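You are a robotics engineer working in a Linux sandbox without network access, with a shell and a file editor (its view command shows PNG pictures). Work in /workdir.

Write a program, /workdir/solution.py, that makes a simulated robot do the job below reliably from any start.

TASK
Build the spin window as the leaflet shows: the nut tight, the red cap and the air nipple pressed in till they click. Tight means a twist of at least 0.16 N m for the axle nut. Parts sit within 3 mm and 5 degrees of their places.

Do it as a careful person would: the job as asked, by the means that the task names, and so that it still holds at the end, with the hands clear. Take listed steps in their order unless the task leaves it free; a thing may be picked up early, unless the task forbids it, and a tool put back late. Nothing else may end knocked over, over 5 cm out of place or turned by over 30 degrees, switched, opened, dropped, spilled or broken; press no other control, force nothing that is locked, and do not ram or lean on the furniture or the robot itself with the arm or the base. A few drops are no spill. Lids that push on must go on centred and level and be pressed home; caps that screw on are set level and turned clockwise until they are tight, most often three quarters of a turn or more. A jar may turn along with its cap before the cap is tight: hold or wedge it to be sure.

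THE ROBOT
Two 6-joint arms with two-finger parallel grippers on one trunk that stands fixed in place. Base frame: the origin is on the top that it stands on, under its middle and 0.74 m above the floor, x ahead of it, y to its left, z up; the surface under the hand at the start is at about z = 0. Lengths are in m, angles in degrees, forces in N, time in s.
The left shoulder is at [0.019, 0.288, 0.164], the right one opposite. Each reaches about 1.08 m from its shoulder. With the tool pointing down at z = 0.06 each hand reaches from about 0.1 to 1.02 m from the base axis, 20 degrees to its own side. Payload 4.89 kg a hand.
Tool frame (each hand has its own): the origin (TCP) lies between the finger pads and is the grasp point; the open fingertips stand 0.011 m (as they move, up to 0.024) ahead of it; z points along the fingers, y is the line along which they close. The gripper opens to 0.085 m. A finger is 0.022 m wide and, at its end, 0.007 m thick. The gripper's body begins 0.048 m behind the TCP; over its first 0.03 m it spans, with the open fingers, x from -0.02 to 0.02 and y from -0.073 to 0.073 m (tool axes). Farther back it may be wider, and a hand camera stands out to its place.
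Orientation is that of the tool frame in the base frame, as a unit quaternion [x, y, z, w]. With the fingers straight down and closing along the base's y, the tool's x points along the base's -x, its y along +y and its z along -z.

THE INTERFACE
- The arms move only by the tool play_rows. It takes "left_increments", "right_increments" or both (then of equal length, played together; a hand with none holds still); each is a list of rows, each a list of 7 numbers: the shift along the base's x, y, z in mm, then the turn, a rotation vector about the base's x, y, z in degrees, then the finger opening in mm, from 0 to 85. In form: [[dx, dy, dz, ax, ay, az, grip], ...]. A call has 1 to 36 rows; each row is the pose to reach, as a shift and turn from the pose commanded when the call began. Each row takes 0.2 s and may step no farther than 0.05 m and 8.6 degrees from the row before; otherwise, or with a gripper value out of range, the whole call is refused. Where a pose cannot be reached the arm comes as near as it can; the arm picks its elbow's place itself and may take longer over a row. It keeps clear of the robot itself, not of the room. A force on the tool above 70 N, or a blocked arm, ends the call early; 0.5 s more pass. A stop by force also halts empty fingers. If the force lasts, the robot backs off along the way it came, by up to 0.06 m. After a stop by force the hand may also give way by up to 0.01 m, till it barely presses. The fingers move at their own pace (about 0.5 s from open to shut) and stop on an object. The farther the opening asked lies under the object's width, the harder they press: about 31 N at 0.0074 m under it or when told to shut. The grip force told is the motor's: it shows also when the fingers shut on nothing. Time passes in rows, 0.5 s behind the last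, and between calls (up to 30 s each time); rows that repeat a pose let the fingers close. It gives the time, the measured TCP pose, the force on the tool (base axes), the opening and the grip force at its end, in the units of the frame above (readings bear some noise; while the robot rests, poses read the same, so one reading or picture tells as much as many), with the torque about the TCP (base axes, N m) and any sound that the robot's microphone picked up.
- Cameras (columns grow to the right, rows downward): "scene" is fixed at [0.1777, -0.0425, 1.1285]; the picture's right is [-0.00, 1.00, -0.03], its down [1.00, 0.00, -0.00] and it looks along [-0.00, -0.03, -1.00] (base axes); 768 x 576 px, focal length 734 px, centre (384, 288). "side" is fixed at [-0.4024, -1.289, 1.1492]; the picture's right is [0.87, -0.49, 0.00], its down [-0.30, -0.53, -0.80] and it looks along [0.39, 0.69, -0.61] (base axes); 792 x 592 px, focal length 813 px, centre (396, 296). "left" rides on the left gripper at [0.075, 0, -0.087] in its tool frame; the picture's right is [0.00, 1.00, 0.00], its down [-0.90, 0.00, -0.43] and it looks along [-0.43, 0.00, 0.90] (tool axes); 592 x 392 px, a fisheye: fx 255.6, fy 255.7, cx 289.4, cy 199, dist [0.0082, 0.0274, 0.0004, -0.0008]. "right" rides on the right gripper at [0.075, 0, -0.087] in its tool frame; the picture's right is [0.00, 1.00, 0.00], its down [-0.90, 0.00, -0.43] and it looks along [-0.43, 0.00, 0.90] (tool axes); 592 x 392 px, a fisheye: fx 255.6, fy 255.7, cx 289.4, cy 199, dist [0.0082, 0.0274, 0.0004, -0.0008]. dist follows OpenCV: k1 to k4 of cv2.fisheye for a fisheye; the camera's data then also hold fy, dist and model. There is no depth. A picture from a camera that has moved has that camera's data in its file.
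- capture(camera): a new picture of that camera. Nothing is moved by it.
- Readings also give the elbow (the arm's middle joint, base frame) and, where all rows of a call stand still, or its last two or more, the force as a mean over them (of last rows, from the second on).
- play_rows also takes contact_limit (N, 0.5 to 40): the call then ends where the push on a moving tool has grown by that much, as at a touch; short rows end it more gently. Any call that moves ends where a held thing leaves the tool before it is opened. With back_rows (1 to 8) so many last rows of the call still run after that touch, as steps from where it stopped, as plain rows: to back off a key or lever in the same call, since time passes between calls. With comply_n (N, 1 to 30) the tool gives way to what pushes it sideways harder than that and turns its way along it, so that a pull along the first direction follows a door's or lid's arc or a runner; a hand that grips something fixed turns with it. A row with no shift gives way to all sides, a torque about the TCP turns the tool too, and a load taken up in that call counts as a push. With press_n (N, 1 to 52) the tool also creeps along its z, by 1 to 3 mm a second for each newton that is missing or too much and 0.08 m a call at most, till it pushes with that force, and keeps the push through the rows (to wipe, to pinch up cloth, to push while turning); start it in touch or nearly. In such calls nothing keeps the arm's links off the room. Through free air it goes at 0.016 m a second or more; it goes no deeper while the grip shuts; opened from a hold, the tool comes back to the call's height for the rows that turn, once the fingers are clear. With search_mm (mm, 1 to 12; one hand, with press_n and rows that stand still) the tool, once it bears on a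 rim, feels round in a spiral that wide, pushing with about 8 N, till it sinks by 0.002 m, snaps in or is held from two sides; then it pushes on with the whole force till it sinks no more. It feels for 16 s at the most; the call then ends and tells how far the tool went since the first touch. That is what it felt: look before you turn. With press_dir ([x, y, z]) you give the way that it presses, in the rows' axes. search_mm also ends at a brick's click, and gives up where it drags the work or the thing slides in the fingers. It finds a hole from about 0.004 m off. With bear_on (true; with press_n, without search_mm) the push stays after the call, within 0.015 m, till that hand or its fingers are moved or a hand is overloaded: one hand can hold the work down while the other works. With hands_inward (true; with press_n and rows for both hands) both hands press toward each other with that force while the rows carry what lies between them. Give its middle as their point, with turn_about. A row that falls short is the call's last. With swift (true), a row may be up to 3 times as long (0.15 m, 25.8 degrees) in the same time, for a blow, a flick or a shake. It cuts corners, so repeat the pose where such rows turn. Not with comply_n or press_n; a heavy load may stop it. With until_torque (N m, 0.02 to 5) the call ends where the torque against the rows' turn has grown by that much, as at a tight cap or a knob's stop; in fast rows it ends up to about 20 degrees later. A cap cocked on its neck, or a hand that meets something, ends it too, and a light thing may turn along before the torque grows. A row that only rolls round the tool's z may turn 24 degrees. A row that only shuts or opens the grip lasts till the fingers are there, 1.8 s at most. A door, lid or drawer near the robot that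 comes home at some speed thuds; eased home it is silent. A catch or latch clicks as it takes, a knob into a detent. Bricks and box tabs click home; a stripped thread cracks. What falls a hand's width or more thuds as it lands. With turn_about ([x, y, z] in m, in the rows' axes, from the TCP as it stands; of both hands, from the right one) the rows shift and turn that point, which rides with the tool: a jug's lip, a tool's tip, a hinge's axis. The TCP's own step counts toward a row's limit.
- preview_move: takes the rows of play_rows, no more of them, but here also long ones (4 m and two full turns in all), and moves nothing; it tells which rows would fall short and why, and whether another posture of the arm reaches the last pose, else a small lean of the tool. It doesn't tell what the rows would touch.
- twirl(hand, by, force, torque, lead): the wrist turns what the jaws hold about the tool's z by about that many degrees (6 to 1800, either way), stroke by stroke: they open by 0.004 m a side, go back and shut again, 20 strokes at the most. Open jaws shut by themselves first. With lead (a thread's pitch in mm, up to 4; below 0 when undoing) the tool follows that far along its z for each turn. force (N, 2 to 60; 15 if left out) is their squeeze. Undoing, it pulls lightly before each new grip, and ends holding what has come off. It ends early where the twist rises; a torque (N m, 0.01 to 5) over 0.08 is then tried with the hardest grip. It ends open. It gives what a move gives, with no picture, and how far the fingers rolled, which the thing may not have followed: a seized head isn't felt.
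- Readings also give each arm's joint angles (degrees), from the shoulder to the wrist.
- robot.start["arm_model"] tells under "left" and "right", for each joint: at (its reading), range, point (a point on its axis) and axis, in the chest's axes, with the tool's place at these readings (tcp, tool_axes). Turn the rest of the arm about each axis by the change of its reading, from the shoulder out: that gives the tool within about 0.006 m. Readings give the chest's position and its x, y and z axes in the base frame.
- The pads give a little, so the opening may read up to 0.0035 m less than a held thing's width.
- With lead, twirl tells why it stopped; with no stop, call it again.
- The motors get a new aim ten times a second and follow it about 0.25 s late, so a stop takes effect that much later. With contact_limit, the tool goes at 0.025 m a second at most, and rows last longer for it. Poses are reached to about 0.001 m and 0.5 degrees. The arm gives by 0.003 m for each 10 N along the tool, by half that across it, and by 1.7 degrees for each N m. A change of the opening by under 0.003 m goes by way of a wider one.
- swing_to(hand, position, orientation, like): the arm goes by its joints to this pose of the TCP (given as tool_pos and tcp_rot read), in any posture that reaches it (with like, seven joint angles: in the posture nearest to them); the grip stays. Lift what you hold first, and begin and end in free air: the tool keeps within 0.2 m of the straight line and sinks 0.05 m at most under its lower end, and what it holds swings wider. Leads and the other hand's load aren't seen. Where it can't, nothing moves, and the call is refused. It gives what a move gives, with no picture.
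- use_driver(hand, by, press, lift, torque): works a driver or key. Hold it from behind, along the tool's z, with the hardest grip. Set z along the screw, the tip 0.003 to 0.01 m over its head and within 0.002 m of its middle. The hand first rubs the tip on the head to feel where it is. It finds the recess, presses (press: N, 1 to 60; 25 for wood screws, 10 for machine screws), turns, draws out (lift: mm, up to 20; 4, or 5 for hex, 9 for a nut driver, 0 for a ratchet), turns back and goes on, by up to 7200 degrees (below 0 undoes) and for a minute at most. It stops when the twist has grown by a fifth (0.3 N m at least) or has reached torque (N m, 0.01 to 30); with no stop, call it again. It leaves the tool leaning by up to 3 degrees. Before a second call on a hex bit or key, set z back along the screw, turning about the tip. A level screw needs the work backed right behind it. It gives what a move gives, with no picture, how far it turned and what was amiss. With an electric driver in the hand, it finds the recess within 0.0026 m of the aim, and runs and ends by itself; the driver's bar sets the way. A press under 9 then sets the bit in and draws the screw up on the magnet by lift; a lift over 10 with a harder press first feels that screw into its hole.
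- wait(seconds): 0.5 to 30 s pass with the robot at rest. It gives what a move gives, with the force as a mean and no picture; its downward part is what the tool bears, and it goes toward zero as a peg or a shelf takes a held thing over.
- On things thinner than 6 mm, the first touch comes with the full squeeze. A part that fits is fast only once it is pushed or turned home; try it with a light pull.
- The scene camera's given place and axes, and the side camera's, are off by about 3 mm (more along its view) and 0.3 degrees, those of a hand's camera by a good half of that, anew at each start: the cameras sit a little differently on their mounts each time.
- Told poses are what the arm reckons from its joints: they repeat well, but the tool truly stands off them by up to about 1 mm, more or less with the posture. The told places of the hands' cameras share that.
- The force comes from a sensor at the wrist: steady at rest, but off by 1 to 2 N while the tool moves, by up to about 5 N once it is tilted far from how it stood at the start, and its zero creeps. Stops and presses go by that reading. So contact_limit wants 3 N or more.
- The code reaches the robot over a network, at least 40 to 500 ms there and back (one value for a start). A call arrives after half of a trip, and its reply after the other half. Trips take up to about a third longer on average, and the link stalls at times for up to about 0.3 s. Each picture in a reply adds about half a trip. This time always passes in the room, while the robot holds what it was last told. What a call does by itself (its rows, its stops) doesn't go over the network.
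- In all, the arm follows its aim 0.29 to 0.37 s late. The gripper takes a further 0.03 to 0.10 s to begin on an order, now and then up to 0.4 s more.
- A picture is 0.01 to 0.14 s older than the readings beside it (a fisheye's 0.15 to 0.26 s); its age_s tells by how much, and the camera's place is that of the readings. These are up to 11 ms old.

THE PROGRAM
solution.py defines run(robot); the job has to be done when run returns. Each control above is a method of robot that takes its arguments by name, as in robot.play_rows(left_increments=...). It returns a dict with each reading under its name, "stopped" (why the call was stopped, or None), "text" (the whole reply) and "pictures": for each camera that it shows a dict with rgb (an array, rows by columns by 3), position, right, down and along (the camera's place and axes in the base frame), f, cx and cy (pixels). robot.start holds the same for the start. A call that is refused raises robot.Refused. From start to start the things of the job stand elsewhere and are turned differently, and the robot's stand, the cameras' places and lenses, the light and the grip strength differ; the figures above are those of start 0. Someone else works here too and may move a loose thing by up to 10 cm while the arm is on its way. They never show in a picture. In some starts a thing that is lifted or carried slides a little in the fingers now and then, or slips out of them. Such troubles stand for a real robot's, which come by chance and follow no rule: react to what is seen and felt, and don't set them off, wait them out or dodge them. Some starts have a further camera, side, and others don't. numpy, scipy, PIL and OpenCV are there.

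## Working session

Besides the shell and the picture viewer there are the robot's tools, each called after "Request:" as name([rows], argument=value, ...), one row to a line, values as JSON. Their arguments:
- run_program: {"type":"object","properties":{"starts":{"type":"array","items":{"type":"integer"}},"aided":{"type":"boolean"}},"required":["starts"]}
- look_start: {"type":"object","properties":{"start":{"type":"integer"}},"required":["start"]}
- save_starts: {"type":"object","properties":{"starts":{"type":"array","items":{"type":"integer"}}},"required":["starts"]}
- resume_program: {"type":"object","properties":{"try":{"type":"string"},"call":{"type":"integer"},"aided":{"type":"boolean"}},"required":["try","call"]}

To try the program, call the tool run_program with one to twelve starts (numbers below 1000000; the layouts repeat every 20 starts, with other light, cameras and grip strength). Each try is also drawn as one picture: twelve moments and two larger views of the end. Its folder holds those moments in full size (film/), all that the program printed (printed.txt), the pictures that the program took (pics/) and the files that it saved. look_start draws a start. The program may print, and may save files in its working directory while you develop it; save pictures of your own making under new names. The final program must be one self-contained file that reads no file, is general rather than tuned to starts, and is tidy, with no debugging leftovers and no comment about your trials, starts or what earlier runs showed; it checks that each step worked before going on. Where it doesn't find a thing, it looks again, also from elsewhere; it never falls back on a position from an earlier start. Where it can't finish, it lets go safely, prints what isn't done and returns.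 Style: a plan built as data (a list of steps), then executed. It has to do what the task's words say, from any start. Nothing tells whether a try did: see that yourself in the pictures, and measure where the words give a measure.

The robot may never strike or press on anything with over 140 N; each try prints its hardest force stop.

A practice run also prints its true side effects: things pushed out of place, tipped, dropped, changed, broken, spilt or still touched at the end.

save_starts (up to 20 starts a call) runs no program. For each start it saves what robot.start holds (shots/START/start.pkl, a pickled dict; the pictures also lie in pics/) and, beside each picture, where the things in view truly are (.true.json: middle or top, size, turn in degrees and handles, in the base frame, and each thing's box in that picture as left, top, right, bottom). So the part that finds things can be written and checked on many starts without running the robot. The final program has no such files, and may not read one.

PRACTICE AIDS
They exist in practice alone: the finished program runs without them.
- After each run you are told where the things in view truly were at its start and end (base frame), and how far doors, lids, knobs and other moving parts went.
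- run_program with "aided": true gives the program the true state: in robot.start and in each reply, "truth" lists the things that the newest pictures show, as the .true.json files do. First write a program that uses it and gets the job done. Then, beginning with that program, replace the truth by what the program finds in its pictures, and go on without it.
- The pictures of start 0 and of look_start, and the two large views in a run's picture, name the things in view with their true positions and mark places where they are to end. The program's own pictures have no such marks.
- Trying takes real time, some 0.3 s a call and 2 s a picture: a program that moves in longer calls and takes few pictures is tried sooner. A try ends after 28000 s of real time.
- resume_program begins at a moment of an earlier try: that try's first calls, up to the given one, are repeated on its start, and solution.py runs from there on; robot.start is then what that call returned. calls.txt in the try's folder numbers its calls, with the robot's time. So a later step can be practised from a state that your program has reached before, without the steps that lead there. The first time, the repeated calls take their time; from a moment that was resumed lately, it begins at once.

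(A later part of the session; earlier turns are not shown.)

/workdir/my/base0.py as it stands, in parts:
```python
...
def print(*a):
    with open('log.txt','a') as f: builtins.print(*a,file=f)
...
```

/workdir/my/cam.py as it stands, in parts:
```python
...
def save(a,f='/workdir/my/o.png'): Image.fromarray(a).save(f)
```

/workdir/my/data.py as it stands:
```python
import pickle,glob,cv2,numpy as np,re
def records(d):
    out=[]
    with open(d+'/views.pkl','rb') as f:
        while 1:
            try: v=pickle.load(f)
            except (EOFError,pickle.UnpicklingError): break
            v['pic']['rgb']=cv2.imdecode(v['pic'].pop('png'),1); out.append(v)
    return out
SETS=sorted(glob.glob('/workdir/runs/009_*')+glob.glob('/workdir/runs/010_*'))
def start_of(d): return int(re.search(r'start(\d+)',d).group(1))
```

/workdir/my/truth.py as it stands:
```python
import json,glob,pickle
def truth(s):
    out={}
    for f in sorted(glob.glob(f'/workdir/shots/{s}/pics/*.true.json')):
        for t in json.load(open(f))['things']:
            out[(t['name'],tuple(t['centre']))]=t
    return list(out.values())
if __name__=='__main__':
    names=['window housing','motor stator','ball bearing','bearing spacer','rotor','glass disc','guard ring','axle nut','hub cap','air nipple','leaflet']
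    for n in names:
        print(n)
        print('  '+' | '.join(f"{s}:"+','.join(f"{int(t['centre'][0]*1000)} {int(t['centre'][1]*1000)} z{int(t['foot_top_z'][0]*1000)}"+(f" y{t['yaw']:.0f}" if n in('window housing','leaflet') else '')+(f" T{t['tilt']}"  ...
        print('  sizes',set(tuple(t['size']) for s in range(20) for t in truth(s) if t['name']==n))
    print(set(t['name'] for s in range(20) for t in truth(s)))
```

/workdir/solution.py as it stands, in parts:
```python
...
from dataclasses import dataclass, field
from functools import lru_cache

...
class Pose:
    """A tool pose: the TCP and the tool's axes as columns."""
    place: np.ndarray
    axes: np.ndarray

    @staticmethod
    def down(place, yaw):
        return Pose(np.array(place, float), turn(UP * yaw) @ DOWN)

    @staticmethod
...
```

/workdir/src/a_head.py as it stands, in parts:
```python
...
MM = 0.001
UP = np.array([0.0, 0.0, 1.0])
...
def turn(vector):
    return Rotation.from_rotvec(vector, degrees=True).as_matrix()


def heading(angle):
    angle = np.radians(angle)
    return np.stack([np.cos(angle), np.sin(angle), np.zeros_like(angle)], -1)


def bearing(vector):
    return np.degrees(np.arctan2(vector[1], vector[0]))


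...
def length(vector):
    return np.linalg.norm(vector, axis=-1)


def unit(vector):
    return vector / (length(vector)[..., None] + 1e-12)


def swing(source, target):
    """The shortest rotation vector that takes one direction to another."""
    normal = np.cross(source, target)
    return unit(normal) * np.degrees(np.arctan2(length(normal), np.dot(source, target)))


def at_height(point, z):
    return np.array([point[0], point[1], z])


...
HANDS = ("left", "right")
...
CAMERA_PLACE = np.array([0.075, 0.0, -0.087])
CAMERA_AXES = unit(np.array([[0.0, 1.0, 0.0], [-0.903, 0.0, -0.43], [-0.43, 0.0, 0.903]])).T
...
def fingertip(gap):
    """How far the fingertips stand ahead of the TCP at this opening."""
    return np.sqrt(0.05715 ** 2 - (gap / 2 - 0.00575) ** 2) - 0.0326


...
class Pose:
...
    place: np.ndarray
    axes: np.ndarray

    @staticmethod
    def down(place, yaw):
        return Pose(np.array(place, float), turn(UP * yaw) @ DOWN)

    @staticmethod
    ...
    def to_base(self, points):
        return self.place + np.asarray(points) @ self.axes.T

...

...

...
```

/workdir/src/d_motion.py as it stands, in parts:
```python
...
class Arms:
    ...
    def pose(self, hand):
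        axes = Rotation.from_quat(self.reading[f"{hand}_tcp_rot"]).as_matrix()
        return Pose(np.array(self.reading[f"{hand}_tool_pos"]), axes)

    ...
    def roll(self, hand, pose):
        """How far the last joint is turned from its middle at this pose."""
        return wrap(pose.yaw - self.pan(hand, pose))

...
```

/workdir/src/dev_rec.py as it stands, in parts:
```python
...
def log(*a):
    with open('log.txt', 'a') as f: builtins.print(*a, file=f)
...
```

View /workdir/my/o.png

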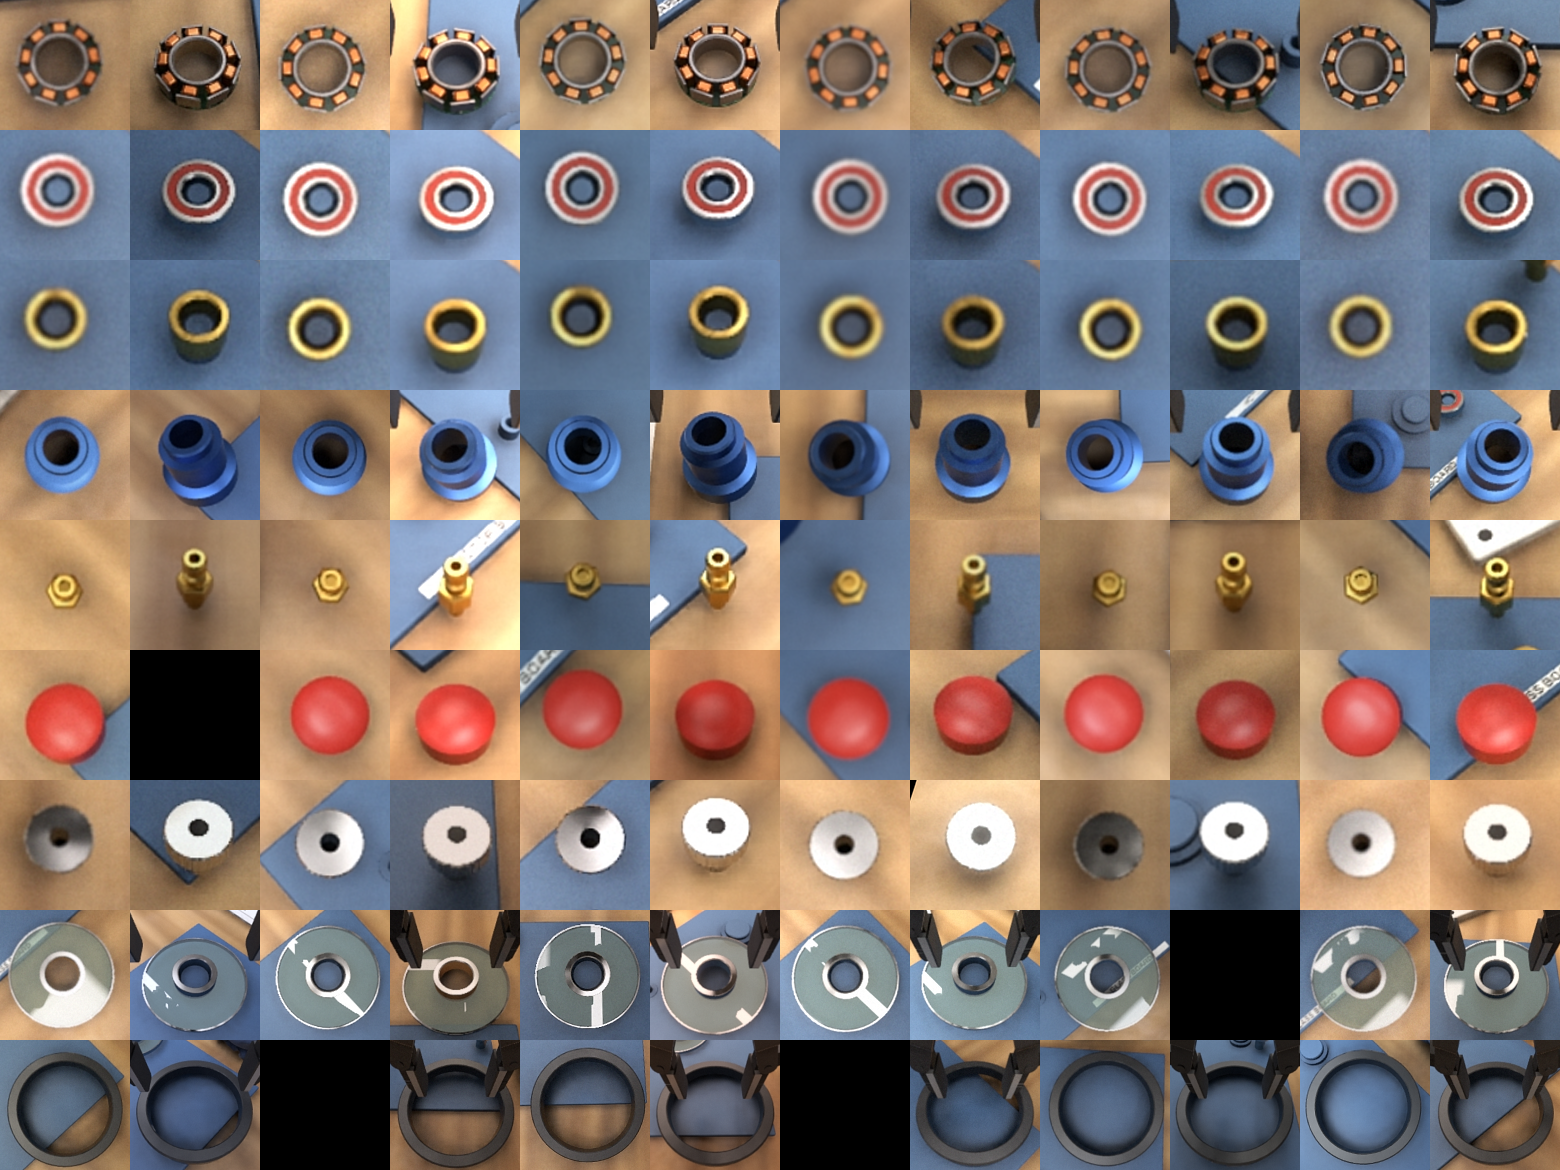

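View /workdir/my/o2.png

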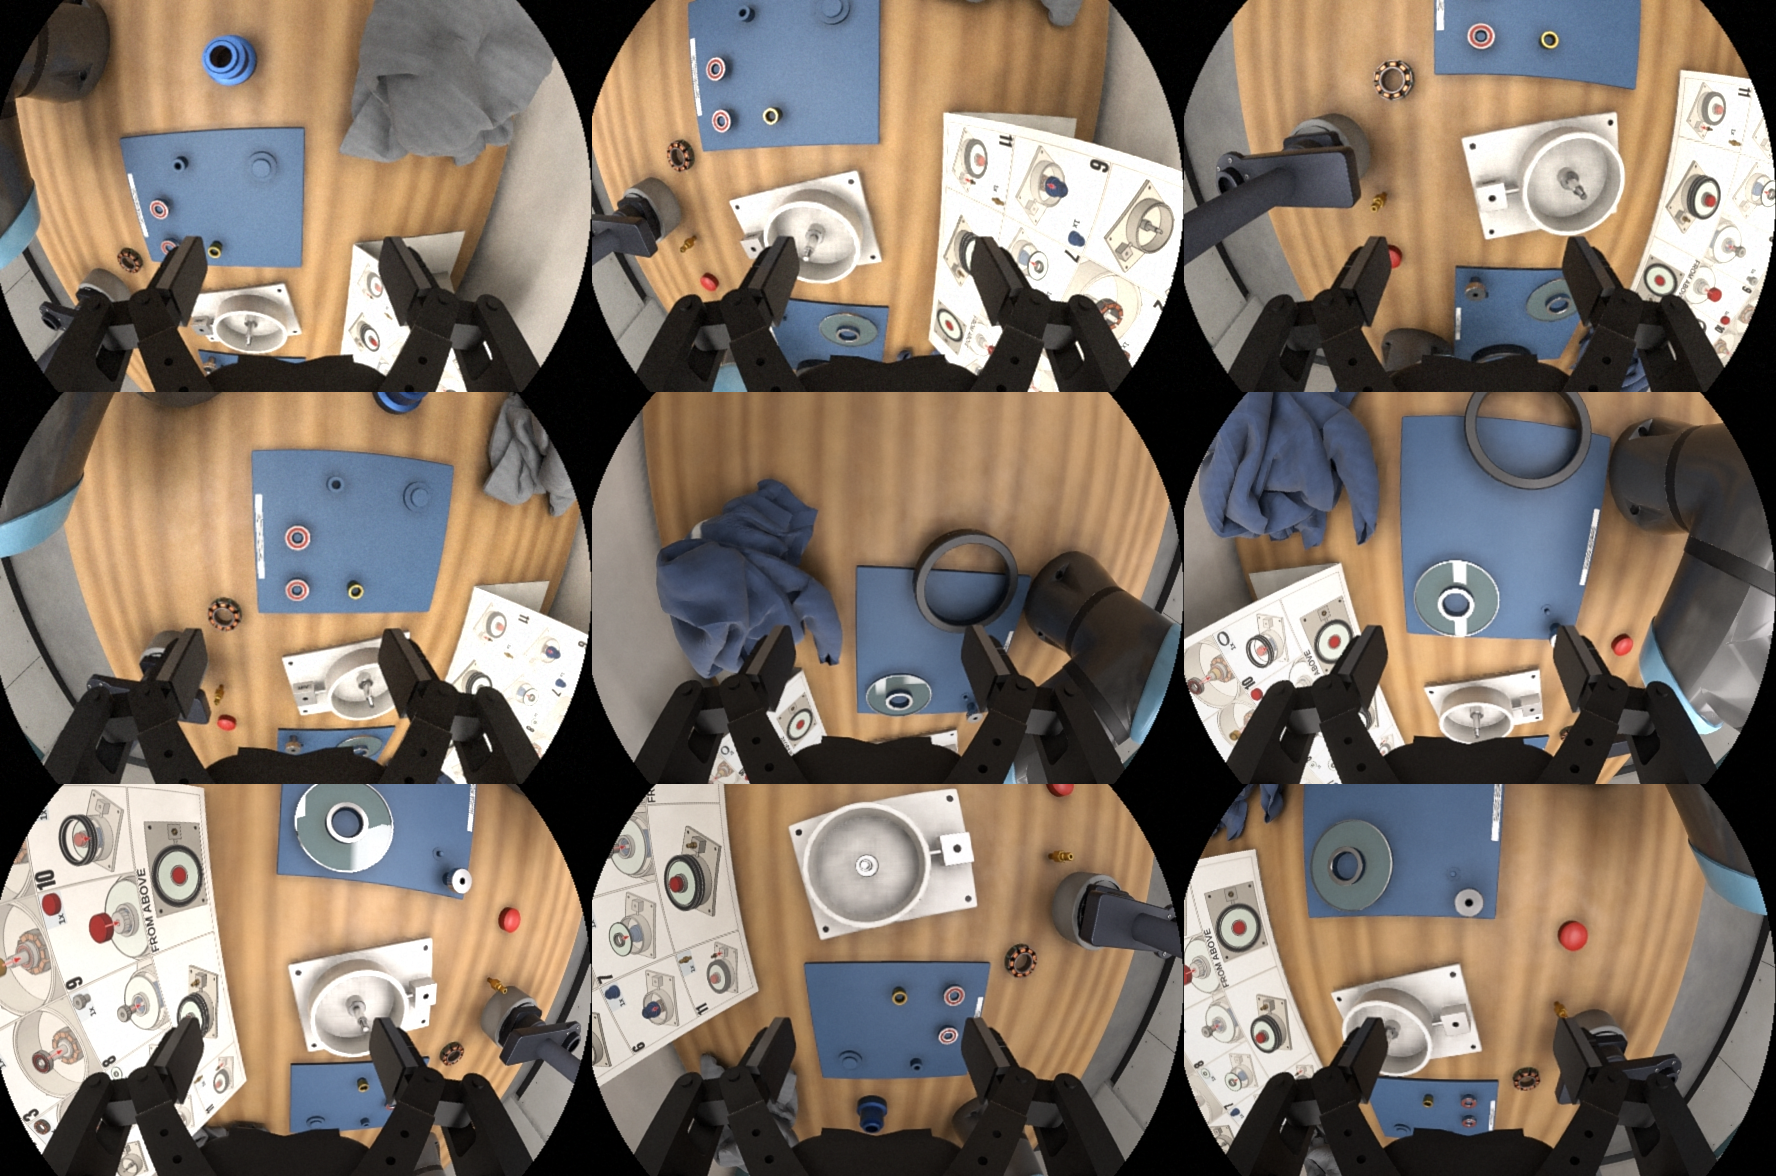

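```bash
cd /workdir && cat > src/b_shapes.py <<'E'

# ---------------------------------------------------------------- the shapes of the parts

def circle(radius, z, spacing, centre=(0.0, 0.0)):
    """Points on a level circle, with their tangents."""
    count = max(12, int(2 * np.pi * radius / spacing))
    angles = (np.arange(count) + 0.5) * 360 / count
    return radius * heading(angles) + [*centre, z], heading(angles + 90)


def line(start, end, spacing):
    """Points on a straight line, with their tangents."""
    count = int(length(end - start) / spacing)
    shares = (np.arange(count)[:, None] + 0.5) / max(count, 1)
    return start + shares * (end - start), np.tile(unit(end - start), (count, 1))


def joined(pieces):
    return tuple(np.concatenate(column) for column in zip(*pieces))


class Turned:
    """A round part. Its own z runs up its axis from the middle of its foot.

    section: the corners (radius, height) of its cross-section in millimetres; a third entry
    marks a corner that does not show as an edge.
    """

    def __init__(self, name, colour, section):
        self.name, self.colour = name, colour
        self.corners = np.array([corner[:2] for corner in section]) * MM
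        self.edges = self.corners[[len(corner) == 2 for corner in section]]
        self.radius, self.height = self.corners.max(0)
        self.middle = UP * self.height / 2
        self.size = np.hypot(self.radius, self.height / 2)
        cells = np.round(self.corners / self.CELL).astype(np.int32)
        solid = np.zeros(cells.max(0)[::-1] + [5, 3], np.uint8)
        self.solid = cv2.erode(cv2.fillPoly(solid, [cells + [0, 2]], 1), np.ones((3, 3))) > 0

    CELL = 0.25 * MM

    def hides(self, points, eye):
        """Which of the points this part hides from the eye (all in its own frame)."""
        ways = unit(eye - points)
        nearest = np.sum((self.middle - points) * ways, -1)
        steps = np.maximum(nearest[:, None] + np.arange(-self.size, self.size, 1.5 * MM), 0.7 * MM)
        samples = points[:, None] + steps[..., None] * ways[:, None]
        cells = np.stack([samples[..., 2] / self.CELL + 2, length(samples[..., :2]) / self.CELL], -1)
        cells = np.clip(np.round(cells).astype(int), 0, np.array(self.solid.shape) - 1)
        return self.solid[cells[..., 0], cells[..., 1]].any(1)

    def outline(self, eye, spacing):
        """Points and tangents of the edges that the eye can see."""
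        pieces = [circle(radius, z, spacing) for radius, z in self.edges]
        for (r0, z0), (r1, z1) in zip(self.corners, self.corners[1:]):
            if z1 > z0:
                share = (r0 + (r1 - r0) * (eye[2] - z0) / (z1 - z0)) / (length(eye[:2]) + 1e-9)
                for side in (-1, 1) if abs(share) < 0.9 else ():
                    out = heading(bearing(eye) + side * np.degrees(np.arccos(share)))
                    slant = length(np.cross(unit(eye), UP))
                    pieces.append(line(r0 * out + z0 * UP, r1 * out + z1 * UP, spacing / slant))
        points, tangents = joined(pieces)
        seen = ~self.hides(points, eye)
        return points[seen], tangents[seen]

    def surface(self, eye):
        """Points spread evenly over the part's picture."""
        toward = unit(eye - self.middle)
        across = turn(swing(UP, toward))[:, :2]
        steps = np.linspace(-self.size, self.size, 25)
        points = self.middle + np.stack(np.meshgrid(steps, steps), -1).reshape(-1, 2) @ across.T
        return points[self.hides(points + unit(points - eye) * self.size * 2, eye)]

    def lowest(self, axis):
        """The height of the part's lowest point over the middle of its foot."""
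        return np.min(self.corners @ [-length(axis[:2]), axis[2]])


SMOOTH = "smooth"
STATOR = Turned("motor stator", "coils", [(12.5, 0), (22.8, 0), (22.6, 14), (15.2, 14), (12.5, 14)])
BEARING = Turned("ball bearing", "seal", [(6.3, 0), (8.6, 0), (12, 0), (14, 0), (14, 8), (12, 8), (8.6, 8), (6.3, 8)])
SPACER = Turned("bearing spacer", "brass", [(6.4, 0), (9, 0), (9, 12), (6.4, 12)])
ROTOR = Turned("rotor", "blue", [(24, 0), (27.5, 0), (27.5, 17), (21, 21), (21, 45.5), (16, 45.5), (16, 52.5, SMOOTH),
                                 (15, 54.5), (11.5, 54.5), (11.5, 43, SMOOTH), (14.5, 43, SMOOTH), (14.5, 17), (24, 15, SMOOTH)])
DISC = Turned("glass disc", "glass", [(16.4, 0), (22, 0), (22, 1, SMOOTH), (53.5, 1), (53.5, 6), (22, 6), (22, 15), (16.4, 15)])
NUT = Turned("axle nut", "steel", [(4.5, 0), (9, 0), (9, 20), (15, 20), (15, 32), (4.3, 32)])
CAP = Turned("hub cap", "red", [(0, 11, SMOOTH), (15.5, 11, SMOOTH), (15.5, 0), (18, 0), (18, 14.5), (10, 17, SMOOTH), (0, 18, SMOOTH)])
RING = Turned("guard ring", "black", [(59, 0), (67, 0), (67, 24), (54, 24), (54, 10), (59, 10, SMOOTH)])
NIPPLE = Turned("air nipple", "brass", [(0, 0, SMOOTH), (4, 0), (4, 14), (7.4, 14), (7.4, 26), (4.5, 26, SMOOTH), (4.5, 41, SMOOTH),
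                                        (4.2, 42), (2.2, 42), (2.2, 30, SMOOTH), (0, 30, SMOOTH)])
CUP = Turned("cup", "white", [(53, 12, SMOOTH), (58, 12, SMOOTH), (58, 52), (53, 52)])


class Housing:
    """The housing. Its origin lies under the axle, and its x runs toward the air port."""
    name, colour = "window housing", "white"
    middle = np.array([0.020, 0.0, 0.012])
    half = np.array([0.095, 0.070, 0.0])
    port = np.array([0.094, 0.0, 0.034])
    size, radius, height = 0.118, 0.07, 0.072
    SIGNS = np.array([[1, 1, 0], [-1, 1, 0], [-1, -1, 0], [1, -1, 0]])

    def hides(self, points, eye):
        return CUP.hides(points, eye)

    def outline(self, eye, spacing):
        pieces = [circle(radius, z, 2 * spacing) for radius, z in CUP.edges]
        pieces.append(circle(0.0042, self.port[2], spacing / 2, self.port[:2]))
        for hole in self.middle + self.SIGNS * [0.084, 0.058, 0]:
            pieces.append(circle(0.004, hole[2], spacing / 2, hole[:2]))
        corners = self.middle + self.SIGNS * self.half
        for start, end in zip(corners, np.roll(corners, -1, 0)):
            facing = np.cross(end - start, UP) @ (eye - start) > 0
            drop = UP * self.middle[2] * facing
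            pieces.append(line(start - drop, end - drop, 4 * spacing))
        points, tangents = joined(pieces)
        seen = ~self.hides(points, eye)
        return points[seen], tangents[seen]

    def surface(self, eye):
        steps = np.linspace(-0.9, 0.9, 15)
        return self.middle + np.stack(np.meshgrid(steps, steps, 0), -1).reshape(-1, 3) * self.half


HOUSING = Housing()


@dataclass
class Thing:
    """A shape at a pose; match tells how well the pictures bore that out."""
    shape: object
    pose: Pose
    match: float = 0.0

    @staticmethod
    def resting(shape, middle, axis, ground):
        """The part with its middle over this point and its lowest point on the ground."""
        foot = at_height(middle - axis * shape.height / 2, ground - shape.lowest(axis))
        return Thing(shape, Pose(foot, turn(swing(UP, unit(axis + [1e-6, 0, 0])))))

    @property
    def foot(self):
        return self.pose.place

    @property
    def axis(self):
        return self.pose.axes[:, 2]

    @property
    def middle(self):
        return self.pose.to_base(self.shape.middle)

    @property
    def tilt(self):
        return np.degrees(np.arccos(np.clip(self.axis[2], -1, 1)))

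    @property
    def bottom(self):
        return self.foot[2] + self.shape.lowest(self.axis)

    @property
    def top(self):
        return self.foot[2] - self.shape.lowest(-self.axis)

    def moved(self, shift, vector=(0, 0, 0)):
        """Shifted, and turned about its middle."""
        axes = turn(vector) @ self.pose.axes
        return Thing(self.shape, Pose(self.middle + shift - axes @ self.shape.middle, axes))

    def hides(self, points, eye):
        return self.shape.hides(self.pose.to_own(points), self.pose.to_own(eye))

E
python3 - <<'E'
s=open('src/a_head.py').read()
s=s.replace('''    """A tool pose: the TCP and the tool's axes as columns."""''','''    """A place and three axes (the columns), of a tool or of a part."""''')
s=s.rstrip('\n')+'''

    def to_own(self, points):
        return (np.asarray(points) - self.place) @ self.axes

    def carrying(self, other):
        """The pose in the base frame of something given in this frame."""
        return Pose(self.to_base(other.place), self.axes @ other.axes)

    def seeing(self, other):
        """The pose in this frame of something given in the base frame."""
        return Pose(self.to_own(other.place), self.axes.T @ other.axes)

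'''
open('src/a_head.py','w').write(s)
E
cat > src/c_vision.py <<'E'

# ---------------------------------------------------------------- pictures

def ramp(values, low, high):
    return np.clip((values - low) / (high - low), 0, 1)


def gripper_boxes(gap):
    """The fingers, their links and the gripper's body: (low corner, high corner) in tool axes."""
    tip, pad = fingertip(gap), gap / 2
    halves = [(0.011, pad, pad + 0.0075, tip - 0.038, tip),
              (0.011, pad, pad + 0.015, tip - 0.038, tip - 0.006),
              (0.014, pad, pad + 0.030, tip - 0.058, tip - 0.036),
              (0.019, pad / 2, pad / 2 + 0.052, -0.078, tip - 0.052),
              (0.020, 0.0, 0.073, -0.078, -0.048)]
    return [(np.array([-x, min(side * y0, side * y1), z0]), np.array([x, max(side * y0, side * y1), z1]))
            for x, y0, y1, z0, z1 in halves for side in (-1, 1)]


class View:
    """A picture of a hand camera, with the tool's pose. The mount is the camera's in the tool."""

    def __init__(self, picture, tool_place, gap, mount):
        told = np.array([picture["right"], picture["down"], picture["along"]]).T
        self.tool = Pose(np.array(tool_place), Rotation.from_matrix(told @ CAMERA_AXES.T).as_matrix())
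        self.picture, self.mount = picture, mount
        self.rgb = cv2.GaussianBlur(picture["rgb"].astype(np.float32), (0, 0), 0.7)
        self.clear = self.clear_part(gap)

    @property
    def eye(self):
        return self.tool.to_base(self.mount.place)

    def pixels(self, points):
        lens = self.picture
        own = self.tool.carrying(self.mount).to_own(points)
        aside = length(own[..., :2]) + 1e-12
        angle = np.minimum(np.arctan2(aside, own[..., 2]), 1.7)
        bent = angle * np.polyval([*lens["dist"][::-1], 1.0], angle ** 2)
        return own[..., :2] * (bent / aside)[..., None] * [lens["f"], lens["fy"]] + [lens["cx"], lens["cy"]]

    def pixel_size(self, point):
        return length(point - self.eye) / self.picture["f"]

    def clear_part(self, gap):
        """Where the picture shows the room: inside the lens's circle and beside the gripper."""
        lens = self.picture
        clear = np.zeros(self.rgb.shape[:2], np.uint8)
        cv2.circle(clear, (int(lens["cx"]), int(lens["cy"])), int(1.16 * lens["f"]), 1, -1)
        shares = np.stack(np.meshgrid(*[np.linspace(0, 1, 3)] * 3), -1).reshape(-1, 3)
        for low, high in gripper_boxes(gap):
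            pixels = self.pixels(self.tool.to_base(low + shares * (high - low)))
            cv2.fillConvexPoly(clear, cv2.convexHull(np.round(pixels).astype(np.int32)), 0)
        return cv2.erode(clear, np.ones((7, 7)), borderValue=0).astype(np.float32)

    @staticmethod
    def sample(image, pixels):
        """The image at these pixels (rows of them, or one row); zero outside."""
        if pixels.size == 0:
            return np.zeros(pixels.shape[:-1] + image.shape[2:])
        grid = pixels.reshape(-1, *pixels.shape[-2:]).astype(np.float32)
        return cv2.remap(image, grid, None, cv2.INTER_LINEAR).reshape(pixels.shape[:-1] + image.shape[2:])

    def shows(self, points):
        return self.sample(self.clear, self.pixels(np.atleast_2d(points))) > 0.99

    @cached_property
    def grain(self):
        """The direction of the edge at each pixel, as cosine and sine of twice its angle."""
        across, down = (cv2.Sobel(self.rgb, cv2.CV_32F, *order, scale=1 / 8) for order in ((1, 0), (0, 1)))
        xx, yy, xy = (across * across).sum(2), (down * down).sum(2), (across * down).sum(2)
        faint = (3 + 0.03 * self.rgb.max(2)) ** 2
        return np.stack([xx - yy, 2 * xy], -1) / (xx + yy + faint)[..., None]

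    @cached_property
    def tones(self):
        """Redness, blueness and brightness of each pixel."""
        red, green, blue = np.moveaxis(np.log(self.rgb + 6), -1, 0)
        return red - green, blue - green, self.rgb.max(2)

    def outline(self, thing, screens=()):
        """The visible edge points of a thing: places, pixels, normals and pixels per metre."""
        spacing = max(2 * self.pixel_size(thing.middle), min(thing.shape.radius, 0.04) / 15)
        points, tangents = thing.shape.outline(thing.pose.to_own(self.eye), spacing)
        points, tangents = thing.pose.to_base(points), tangents @ thing.pose.axes.T
        seen = self.shows(points)
        for screen in screens:
            seen[seen] = ~screen.hides(points[seen], self.eye)
        points, tangents = points[seen], tangents[seen]
        pixels = self.pixels(points)
        slopes = (self.pixels(points[:, None] + 1e-4 * np.eye(3)) - pixels[:, None]) / 1e-4
        normals = unit(np.einsum("nk,nkp->np", tangents, slopes))[:, ::-1] * [1, -1]
        return Outline(points, pixels, normals, slopes, seen.mean())

    def agreement(self, outline, shifts=np.zeros((1, 3))):
        """For each shift of the thing: how well the picture's edges run along its outline."""
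        x, y = outline.normals.T
        grain = self.sample(self.grain, outline.pixels + np.einsum("sk,nkp->snp", shifts, outline.slopes))
        return grain[..., 0] * (x * x - y * y) + grain[..., 1] * 2 * x * y

    def edge_offsets(self, outline, reach):
        """How many pixels off each outline point the picture's edge lies, and how sure that is."""
        offsets = np.arange(-reach - 1, reach + 1.1, 0.5)
        pixels = outline.pixels[:, None] + offsets[:, None] * outline.normals[:, None]
        colours = self.sample(self.rgb, pixels)
        steepness = length(colours[:, 2:] - colours[:, :-2])
        before, here, after = steepness[:, :-2], steepness[:, 1:-1], steepness[:, 2:]
        x, y = outline.normals.T[..., None]
        grain = self.sample(self.grain, pixels[:, 2:-2])
        sure = ramp(grain[..., 0] * (x * x - y * y) + grain[..., 1] * 2 * x * y, 0.15, 0.8)
        sure = sure * (here >= before) * (here > after)
        offsets = offsets[2:-2] + 0.25 * (after - before) / np.maximum(2 * here - before - after, 1e-6)
        best = np.argmax(sure * here ** 0.5 * np.exp(-(offsets / reach) ** 2), 1)
        return offsets[np.arange(len(best)), best], sure[np.arange(len(best)), best]


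@dataclass
class Outline:
    points: np.ndarray
    pixels: np.ndarray
    normals: np.ndarray
    slopes: np.ndarray
    share: float

    def levers(self, centre, axes):
        """How far each edge moves (pixels) for a millimetre along and a degree about each axis."""
        pushes = np.einsum("nkp,np->nk", self.slopes, self.normals)
        return np.c_[pushes @ axes * MM, np.radians(np.cross(self.points - centre, pushes) @ axes)]


# ---------------------------------------------------------------- fitting shapes to pictures

def robust_step(levers, offsets, sure, play, gone):
    """The move that best explains the offsets, given its expected play and the way gone so far."""
    stiffness = 1 / np.square(play)
    step = np.zeros(len(play))
    for width in (3.0, 1.5, 1.0, 0.7):
        weights = sure / (1 + ((offsets - levers @ step) / width) ** 2) ** 2
        weighted = levers.T * weights
        step = np.linalg.solve(weighted @ levers + np.diag(stiffness), weighted @ offsets - stiffness * gone)
    return step


def fitted(thing, views, play, screens=(), axes=np.eye(3)):
    """The thing moved onto the edges in the views. play: in mm along and degrees about the axes."""
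    gone = np.zeros(6)
    for reach in (3, 3, 2, 1.5, 1.5):
        outlines = [(view, view.outline(thing, screens)) for view in views]
        found = [(outline.levers(thing.middle, axes), *view.edge_offsets(outline, reach))
                 for view, outline in outlines]
        step = robust_step(*joined(found), play, gone)
        gone += step
        thing = thing.moved(axes @ step[:3] * MM, axes @ step[3:])
    agreements = np.hstack([view.agreement(view.outline(thing, screens)) for view in views])
    thing.match = agreements.sum() / (agreements.size + 5)
    return thing


def slid(thing, views, reach, screens=(), ways=np.eye(3)[:2]):
    """The thing slid along two ways to where the views agree with it best."""
    step = 1.5 * min(view.pixel_size(thing.middle) for view in views)
    steps = np.arange(-round(reach / step), round(reach / step) + 1) * step
    shifts = np.stack(np.meshgrid(steps, steps), -1).reshape(-1, 2) @ ways
    agreements = np.hstack([view.agreement(view.outline(thing, screens), shifts) for view in views])
    matches = agreements.sum(1) / (agreements.shape[1] + 5)
    thing = thing.moved(shifts[matches.argmax()])
    thing.match = matches.max()
    return thing


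ON_BENCH = (20, 20, 0.01, 0.01, 0.01, 20)


def calibrated(housing, views):
    """Corrects the camera's mount from views of the housing from several sides; gives the housing."""
    mount, gone = views[0].mount, np.zeros(12)
    for reach in (5, 4, 3, 2, 1.5, 1.5):
        outlines = [(view, view.outline(housing)) for view in views]
        found = [(np.c_[outline.levers(housing.middle, np.eye(3)), -outline.levers(view.eye, view.tool.axes)],
                  *view.edge_offsets(outline, reach)) for view, outline in outlines]
        step = robust_step(*joined(found), (*ON_BENCH, 2, 2, 2, 0.3, 0.3, 0.3), gone)
        gone += step
        housing = housing.moved(step[:3] * MM, step[3:6])
        mount.place, mount.axes = mount.place + step[6:9] * MM, turn(step[9:]) @ mount.axes
    return fitted(housing, views, ON_BENCH)

E
cat > my/vis.py <<'E'
import sys,os; sys.path.insert(0,'/workdir/my')
os.environ['OMP_NUM_THREADS']='1'; os.environ['OPENBLAS_NUM_THREADS']='1'
import glob,time,pickle
for f in sorted(glob.glob('/workdir/src/[a-h]_*.py')): exec(compile(open(f).read(),f,'exec'))
from data import *
from cam import grid,save
from truth import truth
np.set_printoptions(precision=2,suppress=True,linewidth=200)
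SH={s.name:s for s in (STATOR,BEARING,SPACER,ROTOR,DISC,NUT,CAP,RING,NIPPLE)}
def mkviews(d):
    mounts={h:Pose(CAMERA_PLACE.copy(),CAMERA_AXES.copy()) for h in HANDS}; out=[]
    for r in records(d):
        h=r['hand']
        if h not in HANDS: continue
        v=View(r['pic'],r['reading'][h+'_tool_pos'],r['reading'][h+'_finger_gap'],mounts[h]); v.tag=r['tag']; v.hand=h; v.truth=r['truth']; v.n=r['n']; out.append(v)
    return out
def true_housing(ts):
    t=[t for t in ts if t['name']=='window housing'][0]; R=turn(UP*t['yaw'])
    return Thing(HOUSING,Pose(at_height(np.array(t['centre'])-R@HOUSING.middle,0),R))
def calib(V):
    out={}
    for h in HANDS:
        vs=[v for v in V if v.hand==h and v.tag=='calib']
        H=true_housing(vs[-1].truth); vs=[v for v in vs if length(true_housing(v.truth).foot-H.foot)<0.003]
        out[h]=(calibrated(H,vs),H,vs)
    return out
def draw(v,things,n=260,half=None,screens=(),centre=None):
    t=things[0]; m=t.middle if centre is None else centre
    c=v.pixels(m); half=half or t.shape.size*1.25/v.pixel_size(m); k=n/2/half
    im=cv2.warpAffine(v.picture['rgb'],np.array([[k,0,n/2-k*c[0]],[0,k,n/2-k*c[1]]]),(n,n),flags=cv2.INTER_CUBIC)
    for t,col in zip(things,[(0,255,0),(255,0,255),(0,255,255)]*9):
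        for p in (v.outline(t,screens).pixels-c)*k+n/2: cv2.circle(im,(int(round(p[0])),int(round(p[1]))),1 if n>300 else 0,col,-1)
    return im
E
sed -i 's/from functools import lru_cache/from functools import cached_property/' src/a_head.py
cat > my/t1.py <<'E'
from vis import *
for d in SETS:
    V=mkviews(d); t=time.time(); C=calib(V)
    for h in HANDS:
        H,T,vs=C[h]; m=vs[0].mount
        print(start_of(d),h[0],'%.2f'%H.match,(H.foot-T.foot)[:2]*1000,'mount',(m.place-CAMERA_PLACE)*1000,Rotation.from_matrix(m.axes@CAMERA_AXES.T).as_rotvec(degrees=True),'single',np.ravel([(fitted(H,[v],ON_BENCH).foot-H.foot)[:2]*1000 for v in vs]))
print(time.time()-t)
v=V[-1]
save(grid([draw(vs[0],[H],700),(v.picture['rgb']*(0.5+0.5*v.clear[...,None])+(1-v.clear[...,None])*[0,60,0]).astype(np.uint8)],2))
E
python3 my/t1.py
```

```text
26 l 0.69 [-1.56 -0.21] mount [3.38 2.27 0.77] [ 1.04 -0.22 -0.04] single [ 0.22 -0.29 -0.19  0.51  0.45 -0.25]
26 r 0.72 [-1.08 -0.12] mount [2.39 1.57 1.11] [ 0.37 -0.93 -0.03] single [ 0.22  0.11 -0.11  0.04  0.16 -0.05]
38 l 0.72 [-0.71  0.02] mount [ 4.66 -0.24  1.54] [-0.23 -1.    0.01] single [-0.6  -0.14 -0.04 -0.28 -0.05  0.25]
38 r 0.72 [-1.14 -0.61] mount [ 5.82 -1.26 -0.57] [-0.25 -0.87  0.01] single [ 0.74  0.78 -0.13 -0.3  -0.19 -0.13]
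20 l 0.71 [ 0.61 -0.06] mount [0.86 2.06 3.7 ] [ 0.83 -0.54 -0.04] single [ 0.29 -0.14 -0.2  -0.04  0.01  0.06]
20 r 0.73 [0.48 0.04] mount [ 2.49 -0.93 -0.44] [-0.7  -0.68  0.02] single [ 0.11  0.56 -0.17 -0.37  0.03 -0.09]
21 l 0.62 [-0.67 -0.01] mount [-0.35  1.18  0.27] [ 0.25 -0.26 -0.03] single [-0.27 -0.09  0.08  0.15  0.01  0.1 ]
21 r 0.71 [ 0.19 -0.36] mount [1.35 0.09 0.27] [-0.19 -0.75 -0.01] single [ 0.38  0.22 -0.17  0.1   0.02 -0.75]
22 l 0.49 [-1.82  0.14] mount [-1.26  0.29 -0.23] [ 0.14  0.89 -0.01] single [ 0.13 -0.11 -0.22 -0.38  0.15  0.09]
22 r 0.70 [-0.2   1.25] mount [ 5.27 -0.16  1.44] [-0.43 -0.83 -0.01] single [-0.01  0.29  0.03 -0.47 -0.34  0.1 ]
24 l 0.66 [ 0.79 -1.17] mount [2.14 0.92 0.05] [ 0.09 -0.1  -0.02] single [-0.38 -0.19 -0.31  0.19  0.37  0.14]
24 r 0.70 [0.07 0.03] mount [2.52 0.05 1.08] [-0.07 -1.02 -0.  ] single [ 0.26  0.1  -0.32 -0.24  0.79  0.04]
25 l 0.73 [-0.97  0.49] mount [ 2.41 -2.28  2.77] [-0.68 -0.77  0.05] single [ 0.25 -0.02 -0.02 -0.63  0.07  0.19]
25 r 0.67 [-0.47 -0.08] mount [ 2.63 -0.54  3.44] [-0.22 -0.87  0.02] single [ 0.66  0.57 -0.05 -0.18  0.16 -0.15]
27 l 0.71 [-0.4   0.43] mount [2.95 0.02 0.48] [ 0.33 -0.91  0.01] single [ 0.79 -0.27 -0.08  0.06  0.45  0.47]
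27 r 0.71 [-0.18  0.69] mount [5.03 0.08 0.83] [ 0.21 -0.89 -0.  ] single [ 0.87  0.33 -0.09  0.08  0.1  -0.2 ]
28 l 0.73 [-0.06 -0.25] mount [2.9  0.4  0.99] [-0.13 -0.97 -0.01] single [-0.11 -0.04  0.45 -0.1   0.32 -0.07]
28 r 0.73 [-0.09 -0.11] mount [ 3.39  1.99 -0.01] [ 0.65 -0.74 -0.04] single [ 0.36  0.03 -0.13  0.27  0.27 -0.07]
30 l 0.69 [0.51 0.34] mount [ 1.3  -0.45 -1.6 ] [-0.43 -0.36  0.01] single [ 0.22 -0.01 -0.43 -0.25  0.09  0.16]
30 r 0.70 [ 0.43 -0.15] mount [ 2.7  -0.86  0.86] [-0.02 -0.84  0.03] single [-0.13  0.06  0.36 -0.24  0.45 -0.05]
32 l 0.72 [ 0.18 -0.62] mount [ 2.57 -0.45  2.11] [ 0.37 -0.77  0.01] single [ 0.11 -0.33 -0.31  0.35  0.56 -0.08]
32 r 0.72 [-0.39 -0.53] mount [ 2.61 -1.81  1.89] [-0.21 -0.58  0.05] single [-0.03  0.18 -0.17  0.04 -0.13 -0.25]
33 l 0.69 [-0.56  0.7 ] mount [ 2.1  -0.77  0.41] [-0.35 -0.77  0.02] single [ 0.21  0.06 -0.36 -0.03  0.06  0.19]
33 r 0.72 [-0.42  0.09] mount [ 3.24 -0.27 -1.36] [-0.19 -0.78  0.01] single [-0.14  0.31  0.03  0.06  0.36  0.21]
0.3937532901763916
```

View /workdir/my/o.png

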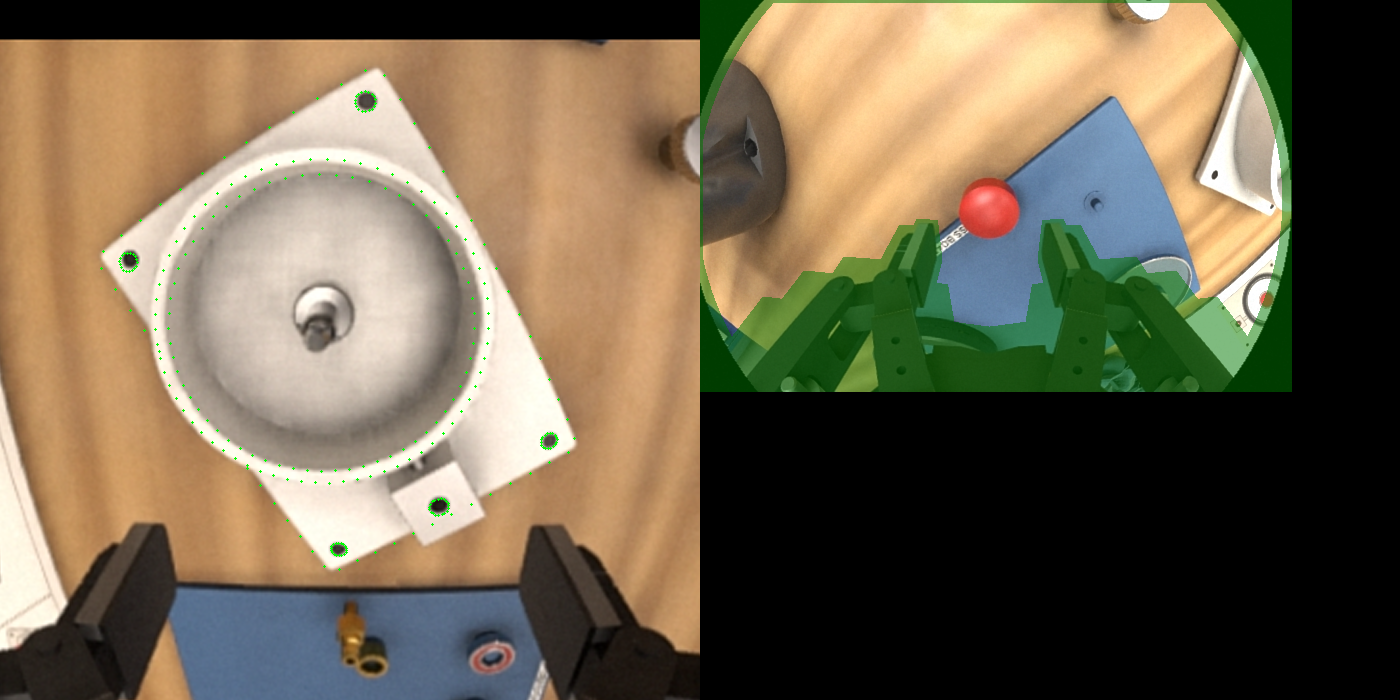

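```bash
cd /workdir && ls && wc -l src/*.py my/*.py && ls runs | head -50
```

```text
my
pics
runs
shots
solution.py
src
start0
  119 src/a_head.py
  172 src/b_shapes.py
  186 src/c_vision.py
  163 src/d_motion.py
   35 src/dev_collect.py
   38 src/dev_rec.py
   62 my/base0.py
   33 my/cam.py
   11 my/data.py
   16 my/hm.py
   47 my/hm2.py
    9 my/t1.py
   14 my/truth.py
   33 my/vis.py
  938 total
002_start19
003_start0
004_start0
005_start23
006_start3
007_start3
008_start3
009_start26
009_start38
010_start20
010_start21
010_start22
010_start24
010_start25
010_start27
010_start28
010_start30
010_start32
010_start33
```

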